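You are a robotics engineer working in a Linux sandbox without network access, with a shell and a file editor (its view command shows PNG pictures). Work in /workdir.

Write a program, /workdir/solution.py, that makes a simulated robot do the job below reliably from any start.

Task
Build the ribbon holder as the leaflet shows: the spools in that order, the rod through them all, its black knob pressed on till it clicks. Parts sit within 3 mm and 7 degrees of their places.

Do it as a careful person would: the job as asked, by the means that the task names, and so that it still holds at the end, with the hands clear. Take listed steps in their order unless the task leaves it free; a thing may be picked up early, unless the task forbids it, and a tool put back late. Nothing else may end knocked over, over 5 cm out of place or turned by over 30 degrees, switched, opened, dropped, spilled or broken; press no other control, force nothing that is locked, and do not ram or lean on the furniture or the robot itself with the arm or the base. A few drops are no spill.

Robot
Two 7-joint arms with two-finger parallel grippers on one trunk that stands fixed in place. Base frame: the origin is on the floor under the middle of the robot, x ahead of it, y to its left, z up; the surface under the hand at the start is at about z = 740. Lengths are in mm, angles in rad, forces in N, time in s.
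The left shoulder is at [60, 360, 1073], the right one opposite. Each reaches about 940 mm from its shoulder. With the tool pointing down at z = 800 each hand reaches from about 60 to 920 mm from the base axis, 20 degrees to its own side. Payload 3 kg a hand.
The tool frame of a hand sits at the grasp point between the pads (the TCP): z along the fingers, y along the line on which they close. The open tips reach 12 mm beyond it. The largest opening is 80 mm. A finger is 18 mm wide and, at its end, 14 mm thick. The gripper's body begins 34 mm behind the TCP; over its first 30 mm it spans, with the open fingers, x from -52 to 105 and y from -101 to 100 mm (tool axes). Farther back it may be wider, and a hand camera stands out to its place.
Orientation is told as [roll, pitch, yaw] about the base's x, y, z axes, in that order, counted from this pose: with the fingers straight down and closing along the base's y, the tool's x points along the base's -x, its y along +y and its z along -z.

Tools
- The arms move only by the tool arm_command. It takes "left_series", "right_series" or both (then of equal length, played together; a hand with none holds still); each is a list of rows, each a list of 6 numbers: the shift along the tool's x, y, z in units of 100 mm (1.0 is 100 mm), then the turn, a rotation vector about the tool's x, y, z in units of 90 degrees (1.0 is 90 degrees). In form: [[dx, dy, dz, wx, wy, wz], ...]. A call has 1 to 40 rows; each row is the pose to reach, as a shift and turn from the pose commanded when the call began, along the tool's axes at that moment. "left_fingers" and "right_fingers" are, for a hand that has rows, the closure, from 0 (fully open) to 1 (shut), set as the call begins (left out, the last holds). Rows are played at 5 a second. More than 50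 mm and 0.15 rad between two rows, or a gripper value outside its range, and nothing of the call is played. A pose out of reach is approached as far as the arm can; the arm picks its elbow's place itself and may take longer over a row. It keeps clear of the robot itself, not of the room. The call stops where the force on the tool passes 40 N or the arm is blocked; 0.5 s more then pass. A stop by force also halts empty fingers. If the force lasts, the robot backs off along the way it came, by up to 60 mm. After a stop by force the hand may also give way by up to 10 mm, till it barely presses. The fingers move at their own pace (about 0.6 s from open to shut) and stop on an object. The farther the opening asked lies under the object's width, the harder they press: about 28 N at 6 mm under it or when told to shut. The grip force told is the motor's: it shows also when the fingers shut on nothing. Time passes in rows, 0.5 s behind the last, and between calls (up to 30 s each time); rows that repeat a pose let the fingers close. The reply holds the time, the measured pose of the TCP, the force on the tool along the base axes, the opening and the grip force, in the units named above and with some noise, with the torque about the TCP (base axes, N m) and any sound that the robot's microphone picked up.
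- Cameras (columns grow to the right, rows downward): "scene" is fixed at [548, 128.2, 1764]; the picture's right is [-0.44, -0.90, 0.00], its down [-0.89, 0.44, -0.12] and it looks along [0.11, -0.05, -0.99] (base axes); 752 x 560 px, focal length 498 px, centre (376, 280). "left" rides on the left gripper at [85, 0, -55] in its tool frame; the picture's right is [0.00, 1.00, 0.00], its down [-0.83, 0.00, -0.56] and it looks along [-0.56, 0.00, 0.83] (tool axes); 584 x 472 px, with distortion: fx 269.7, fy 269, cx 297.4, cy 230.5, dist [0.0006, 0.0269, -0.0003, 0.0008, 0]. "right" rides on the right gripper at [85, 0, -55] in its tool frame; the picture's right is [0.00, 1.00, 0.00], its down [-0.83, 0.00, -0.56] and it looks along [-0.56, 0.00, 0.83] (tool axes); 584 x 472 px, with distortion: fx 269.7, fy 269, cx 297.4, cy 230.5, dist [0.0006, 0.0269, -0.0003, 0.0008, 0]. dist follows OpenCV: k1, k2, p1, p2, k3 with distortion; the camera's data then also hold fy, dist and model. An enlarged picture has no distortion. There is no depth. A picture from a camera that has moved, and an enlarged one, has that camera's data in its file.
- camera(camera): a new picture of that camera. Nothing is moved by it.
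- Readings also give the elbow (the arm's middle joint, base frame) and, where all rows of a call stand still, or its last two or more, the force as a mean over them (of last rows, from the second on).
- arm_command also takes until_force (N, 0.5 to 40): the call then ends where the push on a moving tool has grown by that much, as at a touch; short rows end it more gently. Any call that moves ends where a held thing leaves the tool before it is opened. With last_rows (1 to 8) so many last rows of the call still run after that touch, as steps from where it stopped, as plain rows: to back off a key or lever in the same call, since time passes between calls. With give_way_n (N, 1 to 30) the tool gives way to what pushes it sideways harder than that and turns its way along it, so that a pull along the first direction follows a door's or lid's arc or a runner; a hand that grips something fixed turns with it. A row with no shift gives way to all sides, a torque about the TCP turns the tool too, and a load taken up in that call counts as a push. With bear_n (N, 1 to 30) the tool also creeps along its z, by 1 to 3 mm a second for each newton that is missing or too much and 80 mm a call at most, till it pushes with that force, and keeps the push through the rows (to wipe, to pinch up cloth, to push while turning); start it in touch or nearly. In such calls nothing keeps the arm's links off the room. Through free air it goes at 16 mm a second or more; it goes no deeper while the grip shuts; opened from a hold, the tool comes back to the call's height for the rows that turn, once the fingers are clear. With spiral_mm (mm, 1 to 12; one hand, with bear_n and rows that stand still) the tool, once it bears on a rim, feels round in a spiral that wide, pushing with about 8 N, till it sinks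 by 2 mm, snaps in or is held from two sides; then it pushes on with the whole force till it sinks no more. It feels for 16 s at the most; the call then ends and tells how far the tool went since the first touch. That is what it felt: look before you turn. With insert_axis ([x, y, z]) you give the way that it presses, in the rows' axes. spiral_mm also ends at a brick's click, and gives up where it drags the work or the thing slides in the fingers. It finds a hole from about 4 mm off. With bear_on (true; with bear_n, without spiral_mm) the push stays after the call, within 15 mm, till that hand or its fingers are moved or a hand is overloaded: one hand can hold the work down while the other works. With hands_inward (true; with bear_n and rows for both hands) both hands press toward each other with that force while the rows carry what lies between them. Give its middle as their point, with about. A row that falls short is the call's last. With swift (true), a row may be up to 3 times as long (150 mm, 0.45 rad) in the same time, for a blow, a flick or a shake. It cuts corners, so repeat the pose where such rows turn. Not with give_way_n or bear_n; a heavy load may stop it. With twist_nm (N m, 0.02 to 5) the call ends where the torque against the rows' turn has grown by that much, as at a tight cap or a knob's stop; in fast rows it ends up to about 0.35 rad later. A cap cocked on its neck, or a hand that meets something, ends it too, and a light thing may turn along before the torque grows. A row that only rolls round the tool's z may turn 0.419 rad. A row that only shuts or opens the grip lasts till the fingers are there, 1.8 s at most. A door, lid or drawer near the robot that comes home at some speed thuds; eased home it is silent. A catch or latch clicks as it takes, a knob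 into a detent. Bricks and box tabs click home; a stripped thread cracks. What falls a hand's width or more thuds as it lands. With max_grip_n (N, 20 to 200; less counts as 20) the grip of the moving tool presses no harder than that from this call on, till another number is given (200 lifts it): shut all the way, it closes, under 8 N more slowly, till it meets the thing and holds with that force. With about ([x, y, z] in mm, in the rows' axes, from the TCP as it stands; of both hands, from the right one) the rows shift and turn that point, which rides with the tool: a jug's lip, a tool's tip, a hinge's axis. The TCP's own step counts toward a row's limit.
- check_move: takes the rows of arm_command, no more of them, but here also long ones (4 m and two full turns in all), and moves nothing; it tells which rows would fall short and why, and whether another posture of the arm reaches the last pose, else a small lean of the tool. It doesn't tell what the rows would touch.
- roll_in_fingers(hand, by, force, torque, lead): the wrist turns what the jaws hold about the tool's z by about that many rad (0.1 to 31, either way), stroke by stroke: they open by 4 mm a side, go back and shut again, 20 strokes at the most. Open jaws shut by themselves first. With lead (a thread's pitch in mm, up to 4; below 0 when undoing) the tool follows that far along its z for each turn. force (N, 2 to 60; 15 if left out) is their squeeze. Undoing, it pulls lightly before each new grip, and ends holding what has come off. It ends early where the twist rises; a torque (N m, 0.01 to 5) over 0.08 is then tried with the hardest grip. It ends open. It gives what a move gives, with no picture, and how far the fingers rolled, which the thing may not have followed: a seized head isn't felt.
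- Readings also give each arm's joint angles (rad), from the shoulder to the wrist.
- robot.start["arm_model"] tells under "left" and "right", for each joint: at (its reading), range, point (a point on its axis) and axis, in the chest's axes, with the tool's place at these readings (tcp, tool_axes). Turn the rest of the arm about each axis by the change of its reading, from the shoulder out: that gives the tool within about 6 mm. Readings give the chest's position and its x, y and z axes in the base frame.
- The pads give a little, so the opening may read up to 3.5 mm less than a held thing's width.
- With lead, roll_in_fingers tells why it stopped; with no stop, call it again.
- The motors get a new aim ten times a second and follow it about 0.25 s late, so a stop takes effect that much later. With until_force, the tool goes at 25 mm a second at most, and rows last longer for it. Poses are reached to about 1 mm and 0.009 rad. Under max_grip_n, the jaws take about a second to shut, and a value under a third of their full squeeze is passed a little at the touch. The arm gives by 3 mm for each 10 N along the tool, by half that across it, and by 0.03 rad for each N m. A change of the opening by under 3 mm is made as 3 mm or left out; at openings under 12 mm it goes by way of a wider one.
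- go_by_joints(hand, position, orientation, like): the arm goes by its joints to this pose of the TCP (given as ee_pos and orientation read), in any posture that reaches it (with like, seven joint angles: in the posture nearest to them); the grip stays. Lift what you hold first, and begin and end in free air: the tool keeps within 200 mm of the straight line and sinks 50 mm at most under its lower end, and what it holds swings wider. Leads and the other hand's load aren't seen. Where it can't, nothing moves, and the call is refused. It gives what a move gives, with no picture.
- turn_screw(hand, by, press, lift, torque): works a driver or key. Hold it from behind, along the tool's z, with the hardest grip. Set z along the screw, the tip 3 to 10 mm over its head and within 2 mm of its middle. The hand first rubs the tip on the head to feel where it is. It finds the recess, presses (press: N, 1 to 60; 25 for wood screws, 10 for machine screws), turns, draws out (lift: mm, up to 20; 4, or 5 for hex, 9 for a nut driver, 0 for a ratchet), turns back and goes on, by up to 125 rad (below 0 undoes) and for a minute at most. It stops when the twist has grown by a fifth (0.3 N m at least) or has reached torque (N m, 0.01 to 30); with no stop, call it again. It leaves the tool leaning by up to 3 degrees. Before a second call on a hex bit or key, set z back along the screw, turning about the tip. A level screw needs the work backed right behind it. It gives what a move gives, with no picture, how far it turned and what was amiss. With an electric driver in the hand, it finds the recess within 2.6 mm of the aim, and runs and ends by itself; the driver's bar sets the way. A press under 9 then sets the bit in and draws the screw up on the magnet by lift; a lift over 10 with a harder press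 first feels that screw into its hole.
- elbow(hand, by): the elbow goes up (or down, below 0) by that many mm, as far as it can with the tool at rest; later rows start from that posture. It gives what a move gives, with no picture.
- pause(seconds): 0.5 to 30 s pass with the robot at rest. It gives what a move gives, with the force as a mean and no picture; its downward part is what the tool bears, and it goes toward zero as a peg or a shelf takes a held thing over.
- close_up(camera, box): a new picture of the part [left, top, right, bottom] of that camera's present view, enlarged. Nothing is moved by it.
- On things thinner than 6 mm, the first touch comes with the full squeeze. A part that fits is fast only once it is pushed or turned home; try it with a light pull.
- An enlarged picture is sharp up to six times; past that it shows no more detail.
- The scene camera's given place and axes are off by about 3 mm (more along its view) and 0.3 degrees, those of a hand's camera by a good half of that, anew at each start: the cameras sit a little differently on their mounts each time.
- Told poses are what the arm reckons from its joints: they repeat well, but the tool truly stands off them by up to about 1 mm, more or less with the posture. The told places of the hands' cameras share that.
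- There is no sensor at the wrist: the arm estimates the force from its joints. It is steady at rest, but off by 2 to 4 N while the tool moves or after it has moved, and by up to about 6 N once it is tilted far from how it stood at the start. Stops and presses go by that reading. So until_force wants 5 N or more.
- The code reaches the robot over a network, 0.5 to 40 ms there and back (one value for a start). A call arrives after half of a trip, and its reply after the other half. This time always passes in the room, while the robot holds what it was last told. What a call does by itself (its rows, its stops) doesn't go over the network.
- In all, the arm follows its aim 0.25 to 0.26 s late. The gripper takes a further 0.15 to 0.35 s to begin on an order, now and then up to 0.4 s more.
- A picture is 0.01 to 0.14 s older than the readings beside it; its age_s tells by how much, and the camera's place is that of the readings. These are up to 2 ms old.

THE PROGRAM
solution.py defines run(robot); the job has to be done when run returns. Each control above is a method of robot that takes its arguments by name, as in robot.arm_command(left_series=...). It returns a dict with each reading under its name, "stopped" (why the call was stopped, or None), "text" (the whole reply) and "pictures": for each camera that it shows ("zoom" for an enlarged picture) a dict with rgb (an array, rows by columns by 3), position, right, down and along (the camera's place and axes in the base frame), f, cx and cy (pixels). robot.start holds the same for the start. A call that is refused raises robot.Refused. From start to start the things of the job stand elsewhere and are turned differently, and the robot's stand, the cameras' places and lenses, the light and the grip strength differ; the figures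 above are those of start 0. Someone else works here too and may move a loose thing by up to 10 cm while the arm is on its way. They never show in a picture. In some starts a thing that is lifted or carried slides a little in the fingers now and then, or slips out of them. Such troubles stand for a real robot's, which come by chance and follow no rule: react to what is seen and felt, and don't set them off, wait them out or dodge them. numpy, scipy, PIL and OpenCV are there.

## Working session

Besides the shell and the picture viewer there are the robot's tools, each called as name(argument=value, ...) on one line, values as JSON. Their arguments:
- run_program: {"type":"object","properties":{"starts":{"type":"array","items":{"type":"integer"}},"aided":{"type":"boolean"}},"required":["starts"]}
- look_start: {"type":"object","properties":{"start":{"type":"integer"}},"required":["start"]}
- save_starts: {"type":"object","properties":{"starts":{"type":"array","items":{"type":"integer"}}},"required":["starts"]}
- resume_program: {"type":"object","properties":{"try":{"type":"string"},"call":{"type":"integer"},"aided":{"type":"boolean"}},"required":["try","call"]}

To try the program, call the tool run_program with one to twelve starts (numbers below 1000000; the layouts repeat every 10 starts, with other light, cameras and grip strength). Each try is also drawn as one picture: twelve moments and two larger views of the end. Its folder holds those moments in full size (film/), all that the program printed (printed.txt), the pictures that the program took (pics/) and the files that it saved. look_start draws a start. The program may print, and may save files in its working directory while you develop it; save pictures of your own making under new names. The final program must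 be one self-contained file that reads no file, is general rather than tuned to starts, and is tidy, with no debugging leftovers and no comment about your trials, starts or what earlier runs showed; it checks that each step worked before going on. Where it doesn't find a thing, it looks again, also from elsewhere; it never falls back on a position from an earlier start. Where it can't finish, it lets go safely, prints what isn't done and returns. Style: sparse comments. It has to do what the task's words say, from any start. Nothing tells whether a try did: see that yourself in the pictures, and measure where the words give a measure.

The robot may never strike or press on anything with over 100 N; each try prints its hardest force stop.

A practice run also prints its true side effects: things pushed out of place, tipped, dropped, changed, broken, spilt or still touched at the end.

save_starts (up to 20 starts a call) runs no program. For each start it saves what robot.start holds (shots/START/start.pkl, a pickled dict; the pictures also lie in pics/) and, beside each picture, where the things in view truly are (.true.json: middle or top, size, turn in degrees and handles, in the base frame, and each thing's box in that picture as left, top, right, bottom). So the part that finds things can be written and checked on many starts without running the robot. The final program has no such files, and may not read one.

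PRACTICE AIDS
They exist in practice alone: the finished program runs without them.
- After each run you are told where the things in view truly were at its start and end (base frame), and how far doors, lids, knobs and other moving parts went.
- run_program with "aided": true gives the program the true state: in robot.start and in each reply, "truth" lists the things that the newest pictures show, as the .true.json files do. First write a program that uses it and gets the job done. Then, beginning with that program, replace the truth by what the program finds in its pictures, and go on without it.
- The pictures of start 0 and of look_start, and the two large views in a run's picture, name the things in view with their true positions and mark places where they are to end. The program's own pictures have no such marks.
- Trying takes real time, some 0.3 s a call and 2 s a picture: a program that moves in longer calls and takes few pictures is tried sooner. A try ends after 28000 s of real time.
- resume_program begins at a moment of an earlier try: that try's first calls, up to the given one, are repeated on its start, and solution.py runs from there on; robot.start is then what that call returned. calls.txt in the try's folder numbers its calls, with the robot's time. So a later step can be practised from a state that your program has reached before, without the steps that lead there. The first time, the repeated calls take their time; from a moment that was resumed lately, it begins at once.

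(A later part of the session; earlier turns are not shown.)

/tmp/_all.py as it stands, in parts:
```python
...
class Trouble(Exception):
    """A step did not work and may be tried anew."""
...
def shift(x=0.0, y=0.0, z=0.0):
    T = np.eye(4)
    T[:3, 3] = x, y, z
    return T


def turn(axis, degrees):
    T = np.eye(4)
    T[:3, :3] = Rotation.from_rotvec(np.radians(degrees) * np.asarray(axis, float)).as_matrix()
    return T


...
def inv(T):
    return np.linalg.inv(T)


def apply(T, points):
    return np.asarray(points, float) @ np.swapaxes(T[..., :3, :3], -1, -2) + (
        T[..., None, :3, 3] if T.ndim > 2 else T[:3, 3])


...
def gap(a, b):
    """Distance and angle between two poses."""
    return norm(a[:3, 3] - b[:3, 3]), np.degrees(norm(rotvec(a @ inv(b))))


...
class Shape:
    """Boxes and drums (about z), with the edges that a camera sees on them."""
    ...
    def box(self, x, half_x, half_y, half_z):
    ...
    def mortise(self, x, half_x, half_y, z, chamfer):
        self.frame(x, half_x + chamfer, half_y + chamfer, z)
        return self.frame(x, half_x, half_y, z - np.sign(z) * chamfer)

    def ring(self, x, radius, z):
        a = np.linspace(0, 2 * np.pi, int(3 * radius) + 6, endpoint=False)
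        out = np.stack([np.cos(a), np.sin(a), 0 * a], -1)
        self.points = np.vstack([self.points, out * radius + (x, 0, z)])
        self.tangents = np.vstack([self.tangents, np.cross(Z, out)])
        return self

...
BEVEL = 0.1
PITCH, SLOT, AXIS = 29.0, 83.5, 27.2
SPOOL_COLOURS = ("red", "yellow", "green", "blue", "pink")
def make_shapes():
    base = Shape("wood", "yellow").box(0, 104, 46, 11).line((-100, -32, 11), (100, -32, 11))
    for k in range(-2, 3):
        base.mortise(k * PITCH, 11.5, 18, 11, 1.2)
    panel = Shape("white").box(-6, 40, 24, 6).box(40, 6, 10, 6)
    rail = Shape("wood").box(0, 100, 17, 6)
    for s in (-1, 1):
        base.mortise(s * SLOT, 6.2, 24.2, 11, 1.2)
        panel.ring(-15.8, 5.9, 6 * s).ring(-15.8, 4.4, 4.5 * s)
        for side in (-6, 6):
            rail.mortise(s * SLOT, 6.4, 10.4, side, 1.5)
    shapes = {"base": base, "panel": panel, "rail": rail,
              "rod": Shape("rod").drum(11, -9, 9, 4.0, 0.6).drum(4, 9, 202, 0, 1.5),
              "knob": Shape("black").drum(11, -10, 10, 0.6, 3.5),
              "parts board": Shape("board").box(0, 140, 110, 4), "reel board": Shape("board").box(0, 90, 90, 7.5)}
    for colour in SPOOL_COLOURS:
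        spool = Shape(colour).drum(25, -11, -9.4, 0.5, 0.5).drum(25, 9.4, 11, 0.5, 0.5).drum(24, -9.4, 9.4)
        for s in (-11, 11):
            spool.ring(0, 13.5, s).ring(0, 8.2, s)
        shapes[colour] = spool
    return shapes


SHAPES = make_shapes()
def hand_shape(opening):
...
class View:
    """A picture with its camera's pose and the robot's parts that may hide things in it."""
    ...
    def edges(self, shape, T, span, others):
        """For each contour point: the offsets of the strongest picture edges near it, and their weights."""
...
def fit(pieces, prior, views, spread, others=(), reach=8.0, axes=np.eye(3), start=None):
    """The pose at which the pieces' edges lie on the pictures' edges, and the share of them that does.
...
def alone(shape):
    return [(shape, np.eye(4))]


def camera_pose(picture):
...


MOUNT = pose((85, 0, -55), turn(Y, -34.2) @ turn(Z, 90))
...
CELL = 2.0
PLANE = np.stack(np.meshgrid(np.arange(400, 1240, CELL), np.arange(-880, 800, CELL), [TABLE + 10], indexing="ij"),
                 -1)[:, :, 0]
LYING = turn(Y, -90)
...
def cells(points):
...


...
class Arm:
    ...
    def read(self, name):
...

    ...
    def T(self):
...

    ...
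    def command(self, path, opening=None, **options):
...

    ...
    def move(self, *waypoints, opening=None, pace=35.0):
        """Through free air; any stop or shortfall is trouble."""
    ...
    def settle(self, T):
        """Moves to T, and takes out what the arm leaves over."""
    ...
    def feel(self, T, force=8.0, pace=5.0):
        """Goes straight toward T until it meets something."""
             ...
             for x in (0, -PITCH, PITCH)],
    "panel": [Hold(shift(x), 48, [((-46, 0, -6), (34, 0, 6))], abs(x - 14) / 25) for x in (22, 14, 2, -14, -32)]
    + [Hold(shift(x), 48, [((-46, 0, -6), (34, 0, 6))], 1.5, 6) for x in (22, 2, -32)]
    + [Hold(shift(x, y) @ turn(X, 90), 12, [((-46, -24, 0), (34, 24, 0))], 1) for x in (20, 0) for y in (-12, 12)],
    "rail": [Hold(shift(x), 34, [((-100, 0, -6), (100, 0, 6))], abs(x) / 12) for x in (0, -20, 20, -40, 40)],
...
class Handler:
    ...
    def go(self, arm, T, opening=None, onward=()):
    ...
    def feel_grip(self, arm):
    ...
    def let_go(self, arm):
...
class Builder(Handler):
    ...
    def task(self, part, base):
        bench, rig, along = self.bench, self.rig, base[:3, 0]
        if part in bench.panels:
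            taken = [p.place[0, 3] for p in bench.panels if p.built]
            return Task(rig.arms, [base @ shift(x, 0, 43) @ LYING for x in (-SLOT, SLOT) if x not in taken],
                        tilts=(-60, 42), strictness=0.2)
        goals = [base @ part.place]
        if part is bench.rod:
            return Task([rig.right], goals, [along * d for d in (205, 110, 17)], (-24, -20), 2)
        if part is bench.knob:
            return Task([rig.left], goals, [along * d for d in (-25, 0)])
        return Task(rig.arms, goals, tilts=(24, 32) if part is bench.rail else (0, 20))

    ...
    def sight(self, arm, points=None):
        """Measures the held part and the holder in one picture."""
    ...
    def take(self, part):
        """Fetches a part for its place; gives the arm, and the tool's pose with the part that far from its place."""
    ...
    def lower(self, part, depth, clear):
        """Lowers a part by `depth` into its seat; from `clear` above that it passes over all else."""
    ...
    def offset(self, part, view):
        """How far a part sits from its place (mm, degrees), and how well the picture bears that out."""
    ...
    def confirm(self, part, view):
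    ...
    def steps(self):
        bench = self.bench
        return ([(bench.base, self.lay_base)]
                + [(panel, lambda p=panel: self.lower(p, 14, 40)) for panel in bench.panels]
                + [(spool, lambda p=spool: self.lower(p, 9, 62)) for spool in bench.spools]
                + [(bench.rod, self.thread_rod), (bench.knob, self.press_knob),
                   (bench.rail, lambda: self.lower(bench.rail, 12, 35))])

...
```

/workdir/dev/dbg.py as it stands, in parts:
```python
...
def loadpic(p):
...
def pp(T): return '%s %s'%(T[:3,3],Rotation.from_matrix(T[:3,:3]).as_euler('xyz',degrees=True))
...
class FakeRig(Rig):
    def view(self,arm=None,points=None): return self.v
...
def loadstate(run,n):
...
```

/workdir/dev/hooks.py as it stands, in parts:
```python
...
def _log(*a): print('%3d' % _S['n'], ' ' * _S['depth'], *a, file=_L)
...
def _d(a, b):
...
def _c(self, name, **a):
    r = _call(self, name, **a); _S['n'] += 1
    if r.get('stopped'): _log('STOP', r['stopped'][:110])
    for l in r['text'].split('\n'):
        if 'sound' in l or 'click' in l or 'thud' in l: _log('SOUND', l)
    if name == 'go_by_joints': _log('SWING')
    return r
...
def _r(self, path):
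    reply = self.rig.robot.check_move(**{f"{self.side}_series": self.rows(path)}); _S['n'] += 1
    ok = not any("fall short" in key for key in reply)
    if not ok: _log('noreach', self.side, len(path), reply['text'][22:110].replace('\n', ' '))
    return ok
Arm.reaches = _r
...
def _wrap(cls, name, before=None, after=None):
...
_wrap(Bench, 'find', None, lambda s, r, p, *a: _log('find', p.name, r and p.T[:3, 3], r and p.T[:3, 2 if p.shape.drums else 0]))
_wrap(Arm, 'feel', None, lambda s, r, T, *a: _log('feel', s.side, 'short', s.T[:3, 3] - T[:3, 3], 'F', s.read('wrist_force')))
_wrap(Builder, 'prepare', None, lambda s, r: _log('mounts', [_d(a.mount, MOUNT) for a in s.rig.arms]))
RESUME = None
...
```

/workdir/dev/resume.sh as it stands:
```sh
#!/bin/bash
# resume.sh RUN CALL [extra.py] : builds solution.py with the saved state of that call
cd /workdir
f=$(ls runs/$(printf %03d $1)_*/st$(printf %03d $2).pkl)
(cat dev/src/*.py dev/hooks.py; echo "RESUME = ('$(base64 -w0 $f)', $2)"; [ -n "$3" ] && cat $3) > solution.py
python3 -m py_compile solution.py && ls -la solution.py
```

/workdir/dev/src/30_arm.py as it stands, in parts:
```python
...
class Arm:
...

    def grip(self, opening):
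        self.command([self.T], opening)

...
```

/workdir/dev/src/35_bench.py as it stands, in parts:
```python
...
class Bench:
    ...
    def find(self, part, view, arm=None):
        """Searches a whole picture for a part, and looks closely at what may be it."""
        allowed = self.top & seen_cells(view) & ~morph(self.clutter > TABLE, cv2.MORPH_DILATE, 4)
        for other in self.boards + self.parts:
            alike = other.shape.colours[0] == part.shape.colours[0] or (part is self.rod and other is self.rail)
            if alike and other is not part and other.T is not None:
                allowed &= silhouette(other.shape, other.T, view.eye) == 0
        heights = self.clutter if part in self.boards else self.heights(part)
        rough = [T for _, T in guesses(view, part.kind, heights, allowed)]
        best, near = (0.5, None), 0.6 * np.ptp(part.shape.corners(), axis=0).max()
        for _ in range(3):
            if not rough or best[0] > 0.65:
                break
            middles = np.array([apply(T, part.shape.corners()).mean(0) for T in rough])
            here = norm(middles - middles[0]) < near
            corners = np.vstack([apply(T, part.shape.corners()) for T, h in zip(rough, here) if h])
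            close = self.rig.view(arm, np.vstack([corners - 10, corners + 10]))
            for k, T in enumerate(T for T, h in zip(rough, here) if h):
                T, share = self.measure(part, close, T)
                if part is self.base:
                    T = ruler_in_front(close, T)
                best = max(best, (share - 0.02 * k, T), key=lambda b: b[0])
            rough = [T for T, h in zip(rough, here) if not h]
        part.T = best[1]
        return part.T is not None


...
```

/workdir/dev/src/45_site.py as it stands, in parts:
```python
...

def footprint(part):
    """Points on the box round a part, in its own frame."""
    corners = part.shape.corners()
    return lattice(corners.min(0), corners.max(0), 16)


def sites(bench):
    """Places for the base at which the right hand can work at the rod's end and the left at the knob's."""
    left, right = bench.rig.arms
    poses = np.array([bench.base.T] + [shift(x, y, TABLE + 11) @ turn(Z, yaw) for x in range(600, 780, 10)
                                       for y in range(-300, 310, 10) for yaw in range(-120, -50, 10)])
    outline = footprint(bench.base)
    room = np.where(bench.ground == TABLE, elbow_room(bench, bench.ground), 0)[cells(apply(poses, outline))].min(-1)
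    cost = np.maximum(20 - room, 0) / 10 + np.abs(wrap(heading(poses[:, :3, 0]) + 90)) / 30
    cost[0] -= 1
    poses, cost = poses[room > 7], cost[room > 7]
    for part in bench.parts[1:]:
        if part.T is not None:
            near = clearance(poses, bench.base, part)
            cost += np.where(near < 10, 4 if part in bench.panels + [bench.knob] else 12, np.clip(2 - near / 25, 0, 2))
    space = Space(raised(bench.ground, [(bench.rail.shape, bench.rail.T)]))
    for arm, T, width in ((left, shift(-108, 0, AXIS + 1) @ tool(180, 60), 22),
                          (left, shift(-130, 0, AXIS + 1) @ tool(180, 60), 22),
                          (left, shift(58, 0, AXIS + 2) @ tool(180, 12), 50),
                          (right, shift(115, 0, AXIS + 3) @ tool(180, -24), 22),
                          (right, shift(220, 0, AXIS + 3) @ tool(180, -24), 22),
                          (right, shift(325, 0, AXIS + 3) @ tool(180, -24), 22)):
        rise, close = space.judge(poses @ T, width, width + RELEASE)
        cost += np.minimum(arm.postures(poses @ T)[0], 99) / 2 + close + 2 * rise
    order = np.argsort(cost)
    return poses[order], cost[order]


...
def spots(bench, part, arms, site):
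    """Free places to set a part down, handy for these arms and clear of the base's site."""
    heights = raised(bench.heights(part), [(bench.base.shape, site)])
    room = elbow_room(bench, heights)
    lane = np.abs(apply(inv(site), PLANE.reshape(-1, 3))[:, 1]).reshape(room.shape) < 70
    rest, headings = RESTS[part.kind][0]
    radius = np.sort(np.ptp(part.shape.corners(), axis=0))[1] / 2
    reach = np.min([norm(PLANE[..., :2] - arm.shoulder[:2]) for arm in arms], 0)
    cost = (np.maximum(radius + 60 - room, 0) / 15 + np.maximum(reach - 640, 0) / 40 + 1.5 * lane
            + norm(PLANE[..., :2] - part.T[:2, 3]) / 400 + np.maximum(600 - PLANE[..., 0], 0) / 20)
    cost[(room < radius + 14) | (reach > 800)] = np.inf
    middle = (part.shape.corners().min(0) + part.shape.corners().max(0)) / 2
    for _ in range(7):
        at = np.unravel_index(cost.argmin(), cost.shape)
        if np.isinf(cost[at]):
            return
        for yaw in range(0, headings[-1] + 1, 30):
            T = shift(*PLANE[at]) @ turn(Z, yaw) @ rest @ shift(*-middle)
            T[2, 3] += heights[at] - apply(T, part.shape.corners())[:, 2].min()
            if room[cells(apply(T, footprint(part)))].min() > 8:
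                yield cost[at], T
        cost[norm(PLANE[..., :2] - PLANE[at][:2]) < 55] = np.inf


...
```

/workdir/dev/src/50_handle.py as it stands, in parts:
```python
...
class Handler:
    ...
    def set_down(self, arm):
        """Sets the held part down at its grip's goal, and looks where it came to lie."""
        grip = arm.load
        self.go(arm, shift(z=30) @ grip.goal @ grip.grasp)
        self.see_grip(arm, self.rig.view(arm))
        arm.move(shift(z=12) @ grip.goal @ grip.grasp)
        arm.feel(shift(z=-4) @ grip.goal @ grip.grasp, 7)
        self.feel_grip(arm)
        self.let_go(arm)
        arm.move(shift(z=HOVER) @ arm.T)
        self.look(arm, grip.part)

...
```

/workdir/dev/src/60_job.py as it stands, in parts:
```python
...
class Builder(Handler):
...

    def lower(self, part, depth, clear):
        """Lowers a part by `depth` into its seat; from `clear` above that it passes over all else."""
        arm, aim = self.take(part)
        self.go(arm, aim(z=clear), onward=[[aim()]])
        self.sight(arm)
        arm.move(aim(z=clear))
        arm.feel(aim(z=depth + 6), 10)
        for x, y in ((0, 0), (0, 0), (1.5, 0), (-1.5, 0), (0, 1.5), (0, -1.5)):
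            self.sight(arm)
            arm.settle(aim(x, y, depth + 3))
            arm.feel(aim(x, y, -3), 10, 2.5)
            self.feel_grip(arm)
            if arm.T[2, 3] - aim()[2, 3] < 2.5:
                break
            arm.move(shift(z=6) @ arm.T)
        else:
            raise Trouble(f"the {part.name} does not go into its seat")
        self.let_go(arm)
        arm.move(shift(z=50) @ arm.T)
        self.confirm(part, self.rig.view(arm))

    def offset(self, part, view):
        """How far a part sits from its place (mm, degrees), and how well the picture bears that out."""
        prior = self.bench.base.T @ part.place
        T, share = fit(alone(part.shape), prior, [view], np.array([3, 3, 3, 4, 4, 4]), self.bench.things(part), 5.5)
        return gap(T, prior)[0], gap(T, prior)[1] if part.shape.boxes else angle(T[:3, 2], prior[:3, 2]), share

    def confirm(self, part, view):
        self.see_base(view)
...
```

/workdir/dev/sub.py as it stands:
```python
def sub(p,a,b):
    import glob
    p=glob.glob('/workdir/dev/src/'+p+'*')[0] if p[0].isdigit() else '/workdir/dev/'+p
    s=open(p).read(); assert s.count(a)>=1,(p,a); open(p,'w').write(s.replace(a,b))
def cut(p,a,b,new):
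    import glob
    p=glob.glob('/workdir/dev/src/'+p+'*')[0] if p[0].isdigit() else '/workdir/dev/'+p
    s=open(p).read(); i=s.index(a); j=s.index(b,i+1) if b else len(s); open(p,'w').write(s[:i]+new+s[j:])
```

View /tmp/a.png

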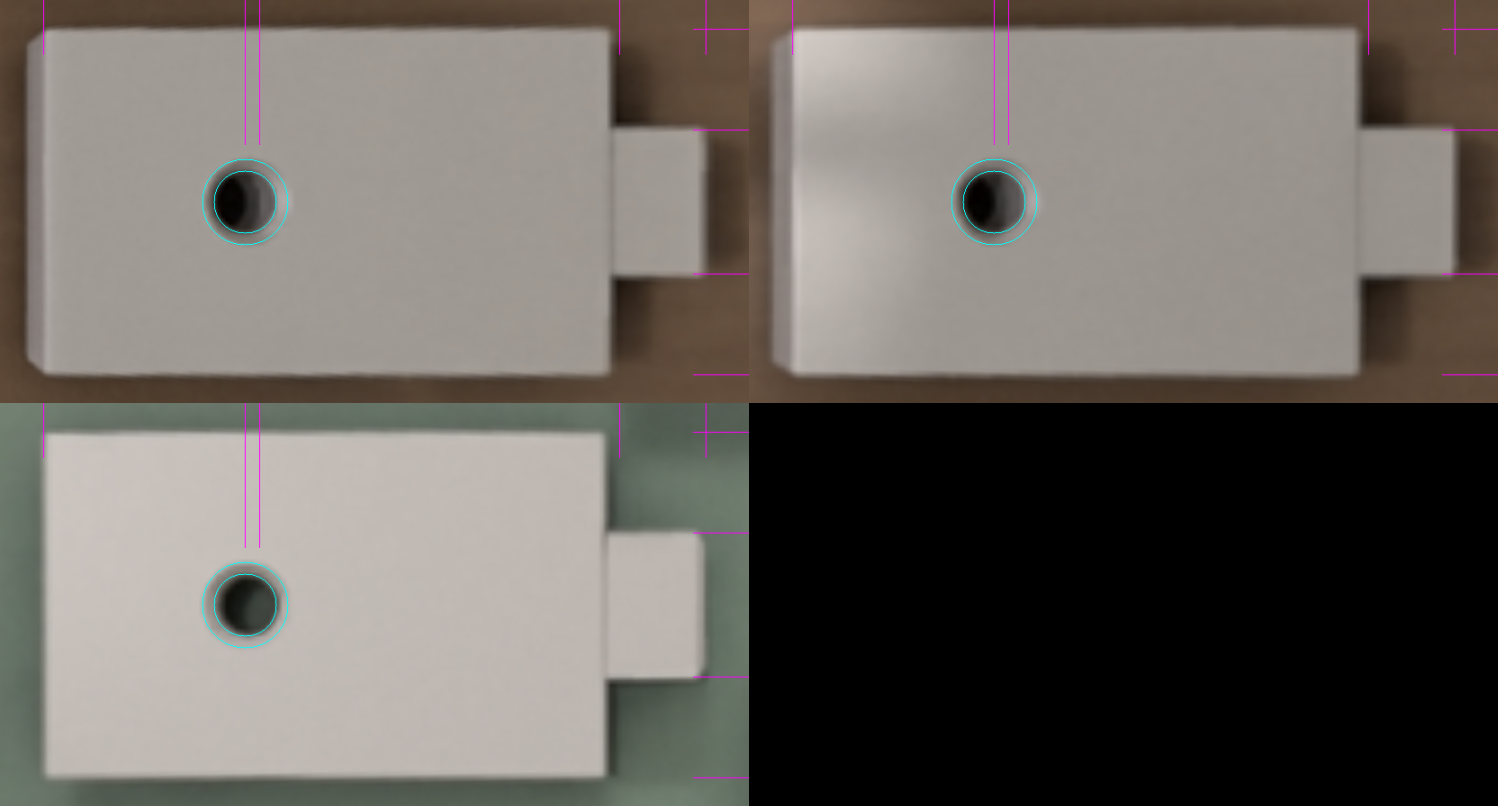

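```bash
cd /workdir; python3 - <<'E'
exec(open('dev/sub.py').read())
sub('10','panel = Shape("white").box(-6, 40, 24, 6).box(40, 6, 10, 6)','panel = Shape("white").box(-7, 39, 24, 6).box(39, 7, 10, 6)')
sub('10','ring(-15.8, 5.9, 6 * s).ring(-15.8, 4.4, 4.5 * s)','ring(-18, 5.9, 6 * s).ring(-18, 4.4, 4.5 * s)')
sub('10','base.mortise(s * SLOT, 6.2, 24.2, 11, 1.2)','base.mortise(s * SLOT, 6.1, 24.1, 11, 1.1)')
sub('10','29.0, 83.5, 27.2','29.0, 83.5, 27.0')
sub('40','(34, 0, 6)','(32, 0, 6)'); sub('40','(34, 24, 0)','(32, 24, 0)')
sub('60','0, 43) @ LYING','0, 45) @ LYING'); sub('60','self.lower(p, 14, 40)','self.lower(p, 12, 40)')
E
cat > dev/resid.py <<'E'
def resid(view,shape,T,key,others=()):
    P,N,off,w,outer,px=view.edges(shape,T,1.6,others); L=apply(inv(T),P); n=N@T[:3,:3]
    g={}
    for p,nn,o,ww in zip(L,n,off[:,0],w[:,0]):
        if ww>.15:
            k,d=key(p,nn)
            if k: g.setdefault(k,[]).append(o/d)
    return {k:'%.2f(%d)'%(np.median(v),len(v)) for k,v in sorted(g.items()) if len(v)>2}
E
cat > /tmp/t.py <<'E'
exec(open('dev/dbg.py').read()); exec(open('dev/resid.py').read())
B,b,rig=loadstate(16,134); S=SHAPES['panel']
fs=sorted(glob.glob('runs/022_start0/pics/*_right.json')); print([f[-14:-11] for f in fs])
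def key(p,n):
    if abs(n[2])>.9: return None,1
    r=np.hypot(p[0]+18,p[1])
    if r<6.5:
        o=np.array([p[0]+18,p[1],0])/r
        if abs(o[0])>.7: return 'ring%d%s'%(r,'+' if o[0]>0 else '-'), n[0]
        return 'ring%dy'%r, n@o
    if abs(n[0])>.6: return 'x%d,%d'%(round(p[0]),round(p[2])), n[0]
    if abs(n[1])>.6: return 'y%d,%d'%(round(abs(p[1])),round(p[2])), n[1]*np.sign(p[1])
    return None,1
ims=[]
up=lambda z: shift(631.9,133.5,z)@turn(Z,-90)@LYING
for f,T0 in ((fs[0],b.panels[1].T),(fs[1],b.panels[1].T),(fs[4],shift(633.7,-590,745.5)@turn(Z,-90)),(fs[5],up(835)),(fs[6],up(815)),(fs[7],up(811)),(fs[8],up(795))):
    c=loadpic(f[:-5]); T=camera_pose(c)@inv(MOUNT)@rig.right.mount
    v=View(c,T,rig.right.white,[(hand_shape(47.5),T@inv(rig.right.mount))] if T0[2,3]>790 else [])
    out=[fit(alone(S),T0@turn(Y,a),[v],np.array([8,8,8,5,5,5]),(),8) for a in (0,5,-5)]
    U,s=max(out,key=lambda f:f[1]); print(pp(U if T0[2,3]<790 else U@inv(LYING)),'%.2f'%s,[round(gap(U,o[0])[1],1) for o in out]); print('   ',resid(v,S,U,key))
E
python3 /tmp/t.py
```

```text
['167', '171', '179', '185', '189', '198', '201', '205', '218']
[ 728.06 -128.08  752.49] [0.15 0.63 2.62] 0.97 [np.float64(0.0), np.float64(0.0), np.float64(0.1)]
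    {'ring4+': '0.19(5)', 'ring4-': '-0.16(4)', 'ring4y': '-0.06(10)', 'ring5+': '-2.13(5)', 'ring5-': '0.86(6)', 'ring5y': '-1.67(12)', 'x-46,-6': '0.02(15)', 'x-46,6': '-0.27(15)', 'x32,6': '1.12(21)', 'x46,6': '-0.49(6)', 'y10,6': '0.33(8)', 'y24,6': '0.01(50)'}
[ 727.79 -128.01  752.63] [0.33 0.57 2.56] 0.95 [np.float64(0.1), np.float64(0.0), np.float64(0.2)]
    {'ring4+': '0.23(5)', 'ring4-': '-0.08(4)', 'ring4y': '-0.05(10)', 'ring5+': '-2.09(5)', 'ring5-': '0.92(6)', 'ring5y': '-1.73(12)', 'x-46,-6': '0.10(15)', 'x-46,6': '-0.30(15)', 'x32,6': '-0.35(21)', 'x46,6': '-0.26(6)', 'y10,6': '0.29(8)', 'y24,6': '0.02(50)'}
[ 634.22 -592.49  744.52] [ -0.74   1.32 -89.9 ] 0.92 [np.float64(0.0), np.float64(0.5), np.float64(0.5)]
    {'ring4+': '-0.17(5)', 'ring4-': '-0.64(4)', 'ring4y': '-0.15(10)', 'ring5+': '-1.69(5)', 'ring5-': '0.99(6)', 'ring5y': '-1.69(12)', 'x-46,6': '-0.08(15)', 'x32,6': '-0.24(21)', 'x46,6': '-0.37(6)', 'y10,6': '0.33(8)', 'y24,6': '0.02(50)'}
[632.5  131.45 835.58] [ -0.07  -0.85 -90.36] 0.95 [np.float64(0.0), np.float64(0.1), np.float64(0.2)]
    {'ring4+': '1.61(5)', 'ring4-': '0.09(4)', 'ring4y': '0.69(10)', 'ring5+': '0.02(5)', 'ring5-': '0.10(6)', 'ring5y': '0.00(11)', 'x-46,-6': '0.03(15)', 'x32,-6': '-0.03(21)', 'x46,-6': '0.42(6)', 'y10,-6': '0.28(8)', 'y24,-6': '0.18(30)'}
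[632.28 132.06 814.99] [ -0.11  -5.95 -89.18] 0.96 [np.float64(0.1), np.float64(0.3), np.float64(0.0)]
    {'ring4+': '1.65(5)', 'ring4-': '0.77(4)', 'ring4y': '-0.64(10)', 'ring5+': '0.09(5)', 'ring5-': '0.07(6)', 'ring5y': '0.02(12)', 'x-46,-6': '-0.03(15)', 'x32,-6': '-0.02(21)', 'x46,-6': '-0.08(6)', 'y10,-6': '0.29(8)', 'y24,-6': '0.02(30)'}
[631.5  134.61 811.46] [  0.03  -1.75 -89.49] 0.96 [np.float64(0.0), np.float64(0.1), np.float64(0.2)]
    {'ring4+': '1.62(5)', 'ring4-': '1.24(4)', 'ring4y': '-0.20(10)', 'ring5+': '0.04(5)', 'ring5-': '0.90(6)', 'ring5y': '0.06(11)', 'x-46,-6': '0.00(15)', 'x32,-6': '0.10(21)', 'x46,-6': '-0.14(6)', 'y10,-6': '0.28(8)', 'y24,-6': '0.06(30)'}
[632.81 133.76 795.1 ] [ -0.16  -2.67 -89.77] 0.75 [np.float64(0.0), np.float64(0.5), np.float64(0.5)]
    {'ring4+': '1.56(5)', 'ring4-': '1.63(4)', 'ring4y': '0.41(10)', 'ring5+': '0.05(5)', 'ring5-': '0.94(6)', 'ring5y': '0.01(12)', 'x32,-6': '0.13(21)', 'x46,-6': '0.41(6)', 'y10,-6': '0.26(8)', 'y24,-6': '0.04(24)'}
```

```bash
cd /workdir; python3 - <<'E'
exec(open('dev/sub.py').read())
sub('10','box(39, 7, 10, 6)','box(39, 7, 10.2, 6)')
sub('30','''    def grip(self, opening):''','''    def worm(self, way, force, width=3.0):
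        """Presses the held part along `way`, feeling round for its seat."""
        return self.command([self.T] * 5, bear_n=force, spiral_mm=width, insert_axis=(way @ self.T[:3, :3]).tolist())

    def grip(self, opening):''')
cut('60','        for x, y in ((0, 0), (0, 0)','        self.let_go(arm)','''        for _ in range(3):
            self.sight(arm)
            arm.settle(aim(z=depth + 3))
            arm.feel(aim(z=-3), 10, 2.5)
            self.feel_grip(arm)
            if part.shape.boxes:
                arm.worm(-Z, 16)
            self.sight(arm)
            if gap(arm.T, aim())[0] < 2.5:
                break
            arm.move(shift(z=aim(z=depth + 6)[2, 3] - arm.T[2, 3]) @ arm.T, pace=5)
        else:
            raise Trouble(f"the {part.name} does not go into its seat")
''')
sub('45','''np.maximum(600 - PLANE[..., 0], 0) / 20)''','''np.maximum(170 - inland(bench), 0) / 30)''')
sub('45','''def footprint(part):''','''def inland(bench):
    """For each cell: how far it is from the table's edge."""
    return CELL * ndimage.distance_transform_edt(np.pad(bench.top, 1))[1:-1, 1:-1]


def footprint(part):''')
sub('45','''    cost[0] -= 1
''','''    cost += np.maximum(150 - inland(bench)[cells(poses[:, :3, 3])], 0) / 30
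    cost[0] -= 1
''')
sub('hooks.py',"_wrap(Builder, 'prepare'","_wrap(Arm, 'worm', lambda s, *a: _S.update(w=s.T), lambda s, r, *a: _log('worm', _d(s.T, _S['w']), 'F', s.read('wrist_force')))\n_wrap(Builder, 'prepare'")
sub('hooks.py',"_log('STOP', r['stopped'][:110])","'as was asked' in r['stopped'] or _log('STOP', r['stopped'][:90])")
sub('hooks.py',"_log('feel', s.side, 'short',","_log('feel', s.side, 'hit' if r['stopped'] else 'free', 'short',")
sub('hooks.py',"_log('noreach', self.side, len(path), reply['text'][22:110].replace('\\n', ' '))","_log('noreach', self.side, len(path), reply['text'].split('(')[1][:40])")
E
dev/resume.sh 11 38
```

```text
-rw-r--r-- 1 agent agent 2572642 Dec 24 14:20 solution.py
```

resume_program(try="011_start0", call=38)

```text
start 0: the program ran to its end; ended at 358 s after 221 calls; force stops 0; side effects: none; picture: runs/023_start0/film.png
truly, at the start (base frame, mm): ribbon holder base middle [733.0, 63.0, 751.0], turned 51.0 degrees; satin ribbon spool middle [795.0, 248.0, 771.0], turned 38.0 degrees; satin ribbon spool middle [705.0, 331.0, 771.0], turned 38.0 degrees; satin ribbon spool middle [795.0, 358.0, 771.0], turned 38.0 degrees; satin ribbon spool middle [705.0, 275.0, 771.0], turned 38.0 degrees; satin ribbon spool middle [795.0, 303.0, 771.0], turned 38.0 degrees; end panel middle [600.0, 256.0, 746.0], turned 88.0 degrees; end panel middle [727.0, -127.0, 754.0], turned 3.0 degrees; spool rod middle [751.0, -270.0, 764.0], turned -90.0 degrees; top rail middle [723.0, -200.0, 754.0], turned 0.0 degrees; rod knob middle [897.0, 101.0, 750.0], turned -15.0 degrees; holder parts board middle [750.0, -195.0, 752.0], turned -90.0 degrees; reel board middle [750.0, 303.0, 747.0], turned -90.0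 degrees; yellow t-shirt middle [772.0, -473.0, 762.0], its own corners (two of the hem, then the upper outer ends) [[721.0, -480.0, 745.0], [740.0, -471.0, 742.0], [810.0, -530.0, 741.0], [688.0, -395.0, 741.0]], the middle of its top edge [820.0, -429.0, 742.0], 22% lying open
truly, at the end (base frame, mm): ribbon holder base middle [637.0, 55.0, 751.0], turned -89.0 degrees; satin ribbon spool middle [731.0, 166.0, 765.0], turned -150.0 degrees; satin ribbon spool middle [705.0, 331.0, 771.0], turned 0.0 degrees; satin ribbon spool middle [795.0, 358.0, 771.0], turned 3.0 degrees; satin ribbon spool middle [705.0, 275.0, 771.0], turned 0.0 degrees; satin ribbon spool middle [795.0, 303.0, 771.0], turned 1.0 degrees; end panel middle [636.0, 139.0, 796.0], turned -148.0 degrees; end panel middle [639.0, -29.0, 796.0], turned -148.0 degrees; spool rod middle [751.0, -270.0, 764.0], turned -90.0 degrees; top rail middle [723.0, -200.0, 754.0], turned 0.0 degrees; rod knob middle [897.0, 101.0, 750.0], turned -15.0 degrees
the right arm stopped on its way: stopped in row 5 (right hand): the held thing left the tool; the commanded pose is now the measured one
the first panel slipped out of the fingers
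the red spool cannot be made out in the fingers
the red spool cannot be made out in the fingers
the red spool cannot be made out in the fingers
```

```bash
cd /workdir; grep -v "noreach\| base 0.9" runs/023_start0/log.txt | cut -c1-135 | head -120
```

```text
 38  == lower first panel   wall 0
 38   restage first panel  
 42    look panel 0.93 [600.  256.6 744.7] moved [-0.   0.  -1.3] [ 0.  0. -0.]
 44    feel left free short [ 0.1 -0.2 -0.1] F [-0.5 -0.4  1. ]
 46    picked first panel left c2.4 [599.6 241.4 756.1] y-91.4 t19.8 -> [769.6 141.2 757.4] y60.1 t19.8 w47.5
 49    grip 0.96 [761.6 127.7 776.3] moved [ 0.  -0.   0.2] [ 0.2 -0.1  0.2]
 51    feel left free short [-0.1  0.4  2.7] F [-1.3 -0.3  4.2]
 54    look panel 0.88 [761.8 128.  745.5] moved [-0.  -0.  -0.5] [ 0. -0.  0.]
 73   look panel 0.88 [762.3 128.  745.1] moved [ 0.   0.  -0.9] [ 0. -0.  0.]
 75   feel right free short [-0.5 -0.6 -0.5] F [-0.8  1.1  1.6]
 77   picked first panel right c5.3 [753.  111.8 756.2] y-119.9 t43.6 -> [630.7 122.1 813.7] y89.9 t-46.4 w47.5
 79   STOP stopped in row 5 (right hand): the held thing left the tool; the commanded pose is now the
 79   TROUBLE in lower the right arm stopped on its way: stopped in row 5 (right hand): the held thing left the tool; the commanded pos
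 79  == recover  wall 86
 86   search first panel
 88    find first panel [736.4  94.  746. ] [-0.4 -0.9 -0. ]
 88  == lower first panel   wall 104
 92   look panel 0.88 [737.2  94.5 745.1] moved [-0.  -0.  -0.9] [ 0. -0.  0.]
 94   feel left free short [0.8 0.1 0.5] F [-0.1  1.1 -1.1]
 96   picked first panel left c4.3 [735.1  90.2 757.3] y-115.0 t36.3 -> [630.5 145.  801.3] y-89.6 t-53.7 w47.2
 99   grip 0.90 [631. 132. 837.] moved [ 0.1 -1.   0.2] [ 0.6  0.  -0. ]
 99   base 0.80 [631.   48.6 750.4] moved [ 0.3 -0.7 -0.6] [-0.1 -0.  -0.2]
101   feel left free short [0.  0.3 0. ] F [ 1.   0.2 -0.6]
102   grip 0.83 [631.1 132.4 813.3] moved [ 0.  0. -0.] [-0.1  0.   0. ]
106   feel left hit short [ 0.1  0.8 14.9] F [-0.1  0.3  0.6]
107   worm [ 2.2 -1.7 -0.4] [ 0.4  0.  -1. ] F [-5.3  6.1 10.4]
108   grip 0.77 [632.9 127.  807.6] moved [-0.  -0.2  0.7] [-0.6  0.1  0. ]
108   base 0.83 [630.8  45.1 750.6] moved [-0.2  0.6 -0.4] [ 0.  -0.  -0.4]
110   grip 0.75 [633.7 125.9 811. ] moved [ 0.   0.3 -0.2] [0.5 0.  0. ]
110   base 0.88 [631.3  50.1 750.7] moved [ 0.4  5.  -0.3] [-0.  -0.   0.2]
114   feel left hit short [ 0.7  0.5 13.6] F [ 0.9  2.2 -2. ]
115   worm [  3.6   1.  -11.4] [-0.1  0.2  0.7] F [-2.9  3.5  7.1]
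116   grip 0.77 [635.8 134.9 795.7] moved [-0.  -0.2  0.7] [0.3 0.1 0.1]
119   check panel 0.80 [636.1 134.7 795.3] moved [ 0.3 -0.6  0. ] [0.5 0.  0.5]
119  == lower second panel   wall 230
119   restage second panel  
125    look panel 0.90 [ 727.4 -127.6  752.7] moved [ 0.   0.  -0.7] [-0.   0.1 -0. ]
127    feel right free short [-0.7 -0.8 -0.5] F [-0.3  0.8  1.1]
129    picked second panel right c1.3 [ 741.9 -126.9  762.4] y2.3 t12.3 -> [757.5  23.2 755.7] y149.7 t12.1 w47.3
132    grip 0.94 [770.4  16.  774.3] moved [ 0.  -0.  -1.1] [ 1.6  2.7 -0.1]
134    feel right hit short [0.  0.2 3.2] F [0.5 0.  2.6]
137    look panel 0.91 [769.8  16.1 745.3] moved [-0.   0.  -0.7] [0. 0. 0.]
141   look panel 0.91 [770.3  15.6 745.4] moved [ 0.   0.  -0.6] [-0. -0.  0.]
143   feel right free short [-0.6 -0.3 -0.5] F [-0.6 -0.1  1. ]
145   picked second panel right c3.5 [749.5  27.6 756.2] y150.1 t32.2 -> [639.8 -42.5 819.3] y91.4 t-57.8 w47.5
148   grip 0.97 [640.  -31.3 836.1] moved [0.2 0.1 0. ] [-1.  -0.2  0.1]
148   base 0.89 [637.   52.9 750.5] moved [-0.6  1.  -0.5] [0.  0.  0.2]
150   feel right free short [-0.2 -0.3  0.4] F [-0.7 -0.2  2.2]
151   grip 0.86 [638.9 -30.8 813.8] moved [-0.   0.1 -0. ] [-0.1 -0.1  0. ]
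155   feel right hit short [-0.1 -0.1 15. ] F [-0.1  1.1  2.5]
156    STOP stopped in row 5 (right hand): it sank and bears again, or is held from two sides; the com
156   worm [  0.3   0.8 -12.1] [0.4 0.1 0.1] F [-1.3  1.6  2.8]
157   grip 0.87 [639.3 -30.  795.5] moved [-0.1 -0.3 -0. ] [-0.7  0.   0. ]
160   check panel 0.88 [639.2 -28.8 795.6] moved [ 0.1 -0.1  0.2] [ 0.3 -0.1  0.4]
160  == lower red spool   wall 325
166   look red 0.91 [795.4 248.1 770.7] moved [ 0.  -0.   0.4] [-0.  0.  0.]
168   feel left free short [ 0.3 -0.4 -0.2] F [ 0.4 -0.1 -0.7]
170   picked red spool left c1.0 [795.3 245.9 775.7] y-90.9 t17.9 -> [635.3 110.6 782.5] y-88.8 t17.8 w49.3
173   grip 0.93 [635.7 111.9 838.3] moved [ 0.1 -0.4 -0.6] [-1.3 -0.   0.1]
173   base 0.85 [637.4  54.2 750.4] moved [ 0.5 -0.5 -0.6] [-0.1  0.  -0.1]
175   feel left free short [-0.1  0.  -0.1] F [ 0.6 -0.9 -0.8]
176   grip 0.70 [635.9 112.3 792.2] moved [-0.  -0.1 -0.1] [ 0.2  0.  -0. ]
176   base 0.88 [637.4  54.2 750.3] moved [-0.  -0.  -0.7] [-0.1  0.  -0. ]
180   feel left free short [-0.1 -0.1  3. ] F [-1.6  0.4  7.6]
181   TROUBLE in see_grip the red spool cannot be made out in the fingers
181  == recover  wall 367
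186   grip 0.96 [728.1 164.  794.4] moved [-0.   0.  -0.1] [0.3 0.2 0.1]
188   feel left hit short [ 0.2 -0.8  3.1] F [-1.2 -1.2  0.6]
191   look red 0.95 [728.2 163.6 763.8] moved [-0.   0.  -1.3] [-0.1 -0.1 -0.1]
196  == lower red spool   wall 392
200   look red 0.95 [728.4 163.6 763.3] moved [ 0.   0.  -1.8] [-0. -0.  0.]
202   feel left free short [ 0.3  0.2 -0.4] F [ 0.  -2.  -1.8]
204   picked red spool left c5.9 [729.2 162.2 765.4] y-60.1 t33.8 -> [635.  110.8 780.7] y-88.4 t34.1 w49.4
207   grip 0.97 [635.2 113.3 841.6] moved [0.  0.1 1. ] [0.  0.  0.2]
207   base 0.88 [637.4  54.8 750.5] moved [ 0.9  0.3 -0.5] [-0.1  0.  -0.1]
209   feel left free short [-0.1  0.1 -0.4] F [ 1.5  1.  -0.5]
210   grip 0.95 [636.  112.8 792.1] moved [ 0.  -0.1  0.1] [-0.5 -0.   0. ]
210   base 0.79 [637.4  54.9 750.3] moved [-0.   0.2 -0.7] [-0.1  0.  -0.1]
214   feel left free short [ 0.2 -0.4  3.1] F [-3.7  2.2  6.5]
215   TROUBLE in see_grip the red spool cannot be made out in the fingers
215  == recover  wall 424
220   grip 0.97 [769.7  70.5 795.6] moved [ 0.1  0.1 -0. ] [ 0.5 -0.3 -0. ]
222   feel left hit short [-0.3  0.2  3.4] F [-0.4  0.2  0.4]
225   look red 0.91 [772.6  68.7 762.8] moved [ 0.  -0.  -2.2] [-0.  0. -0.]
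230  == lower red spool   wall 452
234   look red 0.95 [772.4  68.6 763.2] moved [ 0.   0.  -1.8] [-0.1  0.   0. ]
236   feel left free short [-0.  -0.4  0.4] F [ 0.6 -0.5  1.2]
238   picked red spool left c1.1 [771.3  66.8 768.8] y-119.5 t17.5 -> [635.2 110.5 784.2] y-88.5 t17.7 w49.3
241   grip 0.94 [635.3 112.7 842.1] moved [ 0.1 -0.3  1.3] [-0.9 -0.  -0.1]
241   base 0.81 [637.6  54.9 750.3] moved [ 1.   0.4 -0.7] [-0.   0.  -0.1]
243   feel left free short [-0.2  0.3 -0.9] F [-0.2 -0.1 -1.8]
244   TROUBLE in see_grip the red spool cannot be made out in the fingers
244  == recover  wall 480
249   grip 0.93 [731.  163.1 796. ] moved [-0.  -0.  -0.1] [0.3 0.2 0. ]
251   feel left hit short [0.1 0.2 3.2] F [1.1 1.3 0. ]
254   look red 0.94 [730.6 166.4 764.1] moved [-0.   0.  -0.9] [-0. -0.  0.]
259  END wall 507
```

```bash
cd /workdir; python3 - <<'E'
exec(open('dev/sub.py').read())
cut('60','    def lower(self','    def offset(','''    def lower(self, part, depth, clear):
        """Lowers a part by `depth` into its seat; from `clear` above that it passes over all else."""
        arm, aim = self.take(part)
        snug = part not in self.bench.spools
        self.go(arm, aim(z=clear), onward=[[aim()]])
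        for _ in range(3):
            self.sight(arm)
            arm.move(aim(z=clear))
            arm.feel(aim(z=depth + 8), 10)
            if snug:
                self.sight(arm)
            arm.settle(aim(z=depth + 3))
            arm.feel(aim(z=-7 if snug else -3), 20 if snug else 7, 2.5)
            self.feel_grip(arm)
            if snug:
                if gap(arm.T, aim())[0] > 1.5:
                    arm.worm(-Z, 18, 2)
                self.sight(arm)
            if gap(arm.T, aim())[0] < 2.5:
                break
            arm.move(shift(z=aim(z=clear)[2, 3] - arm.T[2, 3]) @ arm.T, pace=10)
        else:
            raise Trouble(f"the {part.name} does not go into its seat")
        self.let_go(arm)
        arm.move(shift(z=60) @ arm.T)
        self.confirm(part, self.rig.view(arm))

''')
E
dev/resume.sh 23 160
```

```text
-rw-r--r-- 1 agent agent 2572739 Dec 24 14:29 solution.py
```

resume_program(try="023_start0", call=160)

```text
start 0: the program ran to its end; ended at 498 s after 212 calls; force stops 0; side effects: ribbon end0 on the floor; picture: runs/024_start0/film.png
truly, at the start (base frame, mm): ribbon holder base middle [733.0, 63.0, 751.0], turned 51.0 degrees; satin ribbon spool middle [795.0, 248.0, 771.0], turned 38.0 degrees; satin ribbon spool middle [705.0, 331.0, 771.0], turned 38.0 degrees; satin ribbon spool middle [795.0, 358.0, 771.0], turned 38.0 degrees; satin ribbon spool middle [705.0, 275.0, 771.0], turned 38.0 degrees; satin ribbon spool middle [795.0, 303.0, 771.0], turned 38.0 degrees; end panel middle [600.0, 256.0, 746.0], turned 88.0 degrees; end panel middle [727.0, -127.0, 754.0], turned 3.0 degrees; spool rod middle [751.0, -270.0, 764.0], turned -90.0 degrees; top rail middle [723.0, -200.0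, 754.0], turned 0.0 degrees; rod knob middle [897.0, 101.0, 750.0], turned -15.0 degrees; holder parts board middle [750.0, -195.0, 752.0], turned -90.0 degrees; reel board middle [750.0, 303.0, 747.0], turned -90.0 degrees; yellow t-shirt middle [772.0, -473.0, 762.0], its own corners (two of the hem, then the upper outer ends) [[721.0, -480.0, 745.0], [740.0, -471.0, 742.0], [810.0, -530.0, 741.0], [688.0, -395.0, 741.0]], the middle of its top edge [820.0, -429.0, 742.0], 22% lying open
truly, at the end (base frame, mm): ribbon holder base middle [622.0, 43.0, 751.0], turned -89.0 degrees; satin ribbon spool middle [621.0, 101.0, 778.0], turned 1.0 degrees; satin ribbon spool middle [622.0, 72.0, 778.0], turned -179.0 degrees; satin ribbon spool middle [622.0, 43.0, 778.0], turned -179.0 degrees; satin ribbon spool middle [623.0, 14.0, 778.0], turned 1.0 degrees; satin ribbon spool middle [623.0, -15.0, 778.0], turned 0.0 degrees; end panel middle [275.0, 37.0, 6.0], turned -121.0 degrees; end panel middle [727.0, -127.0, 754.0], turned 2.0 degrees; spool rod middle [747.0, 44.0, 748.0], turned 0.0 degrees; top rail middle [723.0, -200.0, 754.0], turned 0.0 degrees; rod knob middle [897.0, 101.0, 750.0], turned -15.0 degrees
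the base is not where it was
the green spool does not sit in its place
the base is not where it was
the base is not where it was
```

```bash
cd /workdir; grep -v "noreach\| base 0.[89]\|look .* 0.[89]\|free short \[ *-\?0\.[0-9]* *-\?0\.[0-9]* *-\?0\." runs/024_start0/log.txt | cut -c1-135 | head -120
```

```text
160  == lower red spool   wall 251
170   picked red spool left c1.0 [795.4 246.1 774.6] y-90.4 t17.6 -> [635.3 110.8 782.8] y-88.7 t18.1 w49.1
173   grip 0.95 [636.2 111.5 840. ] moved [0.1 0.  1.4] [-0.5 -0.   0. ]
173   TROUBLE in see_base the base is not where it was
173  == recover  wall 277
178   grip 0.96 [766.2 128.5 795.3] moved [-0.  0.  0.] [ 2.5 -0.  -0.1]
180   feel left hit short [0.2 0.1 3.4] F [-0.1 -0.5 -1.1]
187   TROUBLE in see_base the base is not where it was
187   search base
189    find base [622.   42.7 751.1] [ 0. -1.  0.]
191  == lower red spool   wall 305
199   picked red spool left c1.0 [764.4 127.1 768.7] y-90.4 t17.9 -> [621.1  99.2 783.4] y-88.8 t18.0 w49.1
202   grip 0.95 [621.6 101.6 840.6] moved [0.1 0.2 0.7] [-0.9 -0.   0.2]
202   base 0.56 [623.   43.1 750.3] moved [ 1.   0.4 -0.7] [ 0.  -0.  -0.1]
208   feel left hit short [-0.2 -0.2  3. ] F [ 0.  -1.2  0. ]
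211   base 0.67 [623.   43.1 750.7] moved [ 0.1  0.1 -0.3] [-0. -0. -0.]
211   check red 0.94 [622.3 101.3 776.5] moved [ 0.1  0.1 -1.1] [-2.6 -0.1 -0.3]
211  == lower yellow spool   wall 343
217   feel left free short [ 0.3 -0.1 -1.2] F [ 0.9  1.6 -1.7]
219   picked yellow spool left c1.2 [705.2 329.8 774.3] y-90.6 t10.0 -> [622.6  71.1 781.8] y-89.2 t9.9 w49.1
222   grip 0.94 [622.3  71.5 838.6] moved [0. 0. 0.] [-0.4 -0.   0.3]
222   base 0.61 [622.7  43.  750.6] moved [-0.3 -0.1 -0.4] [-0.  -0.   0.1]
228   feel left hit short [-0.1 -0.   3. ] F [ 0.8 -0.8  0.4]
231   base 0.64 [622.8  43.5 750.6] moved [ 0.   0.5 -0.4] [-0.  -0.  -0.1]
231   check yellow 0.92 [622.5  71.8 776.3] moved [ 0.1 -0.7 -1.3] [-3.1 -0.   0. ]
231  == lower green spool   wall 378
239   picked green spool left c4.4 [795.8 356.2 775.3] y-90.7 t14.8 -> [622.8  42.1 783.1] y-89.5 t14.1 w49.1
242   grip 0.96 [622.6  43.1 841.6] moved [ 0.1 -0.2  0.3] [-1.4 -0.   0.2]
242   base 0.59 [622.9  43.4 750.9] moved [ 0.1 -0.1 -0.1] [-0.   0.   0.1]
248   feel left hit short [-0.2 -0.5  2.7] F [ 1.  -0.2 -1.5]
251   base 0.61 [622.9  43.4 750.8] moved [ 0.1  0.  -0.2] [-0.  -0.  -0.1]
251   check green 0.90 [623.2  42.8 774.6] moved [ 0.3 -0.7 -3.2] [ 1.3  0.  -0.1]
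251   TROUBLE in lower the green spool does not sit in its place
251  == recover  wall 414
255   base 0.72 [622.   43.  750.6] moved [-0.9 -0.5 -0.4] [0.  0.  0.2]
256  == lower green spool   wall 424
264   picked green spool right c2.9 [623.3  43.1 782. ] y91.4 t13.4 -> [622.   44.2 780.5] y91.0 t13.8 w49.1
267   grip 0.98 [622.2  44.  837.6] moved [ 0.1  1.2 -2.5] [ 0.7  0.  -0.1]
267   base 0.66 [622.5  42.4 750.3] moved [ 0.5 -0.6 -0.7] [-0.  0.  0.]
273   feel right hit short [0.7 0.5 3.3] F [-0.8  0.9  1.2]
276   base 0.67 [622.7  42.5 750.3] moved [ 0.1  0.1 -0.7] [-0.   0.  -0.1]
276   check green 0.95 [623.   42.7 776.5] moved [ 0.3  0.2 -0.7] [0.  0.  0.3]
276  == lower blue spool   wall 455
286   picked blue spool left c1.4 [705.4 275.2 775.7] y89.8 t9.4 -> [623.1  13.9 782.2] y91.1 t9.9 w49.0
289   grip 0.93 [623.1  14.  839.5] moved [ 0.   0.1 -0.1] [0.4 0.  0.2]
289   base 0.63 [622.3  43.1 750.8] moved [-0.3  0.6 -0.2] [-0.   0.  -0.2]
295   feel left free short [0.3 0.5 2.8] F [-2.   0.3  4.7]
298   base 0.70 [622.4  43.  750.5] moved [ 0.1 -0.  -0.5] [-0.  -0.   0.2]
298   check blue 0.92 [623.   14.6 777.3] moved [ 0.1  0.6 -0.2] [0.8 0.  0.3]
298  == lower pink spool   wall 495
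306   picked pink spool left c1.6 [795.8 304.6 776.1] y90.0 t17.7 -> [623.3 -13.  782.6] y91.0 t18.4 w49.1
309   grip 0.98 [623.5 -14.2 838.1] moved [-0.   0.2 -0.8] [0.4 0.  0. ]
309   base 0.53 [622.3  43.  750.5] moved [-0.1  0.  -0.5] [-0.  -0.  -0.1]
315   feel left free short [0.3 0.3 2.6] F [-2.2  1.2  6.2]
318   base 0.65 [622.4  42.9 750.3] moved [ 0.1 -0.1 -0.7] [-0.1 -0.  -0. ]
318   check pink 0.95 [623.4 -15.2 777.3] moved [ 0.2 -0.1 -0. ] [-0.1 -0.  -0.1]
318  == thread_rod  wall 527
328   picked rod right c3.5 [ 651.8 -272.6  770.4] y0.3 t-21.0 -> [623.9 -58.8 784.8] y91.0 t-22.0 w20.7
331   grip 0.90 [ 626.9 -269.9  802.7] moved [ 0.2 -0.3  0.1] [ 0.4 -0.   0.4]
331   TROUBLE in see_base the base is not where it was
331  == recover  wall 555
336   grip 0.84 [748.9 -54.5 780.3] moved [-0.2  0.3 -0.3] [-3.3  0.   0.2]
338   feel right hit short [ 0.2 -0.3  3.2] F [0.3 1.7 1.8]
341   look rod 0.69 [747.4 -48.5 747.6] moved [-0.9  6.2 -2.5] [-1.8  0.  -0.4]
345   base 0.68 [621.6  42.8 750.8] moved [-0.9 -0.1 -0.2] [ 0.  -0.   0.2]
346  == thread_rod  wall 581
346   restage rod  
350   look rod 0.71 [747.  -43.8 743.9] moved [-0.6 10.9 -7.3] [ 1.  -0.  -0.1]
354   picked rod right c8.8 [747.3 -56.3 755.5] y89.8 t-23.4 -> [623.4 -57.3 782.4] y91.0 t-25.8 w20.9
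357   grip 0.83 [ 627.1 -269.8  803. ] moved [-0.1  0.4 -0.6] [ 0.5  0.  -0. ]
357   TROUBLE in see_base the base is not where it was
357  == recover  wall 603
362   grip 0.81 [747.9 -57.3 782.6] moved [ 0.1 -1.8 -0.4] [-1.  -0.  -0.1]
364   feel right hit short [ 0.3 -0.2  3.8] F [0.  1.  2.6]
371   base 0.67 [621.6  42.8 750.7] moved [ 0.   0.  -0.3] [ 0. -0. -0.]
372  END wall 627
```

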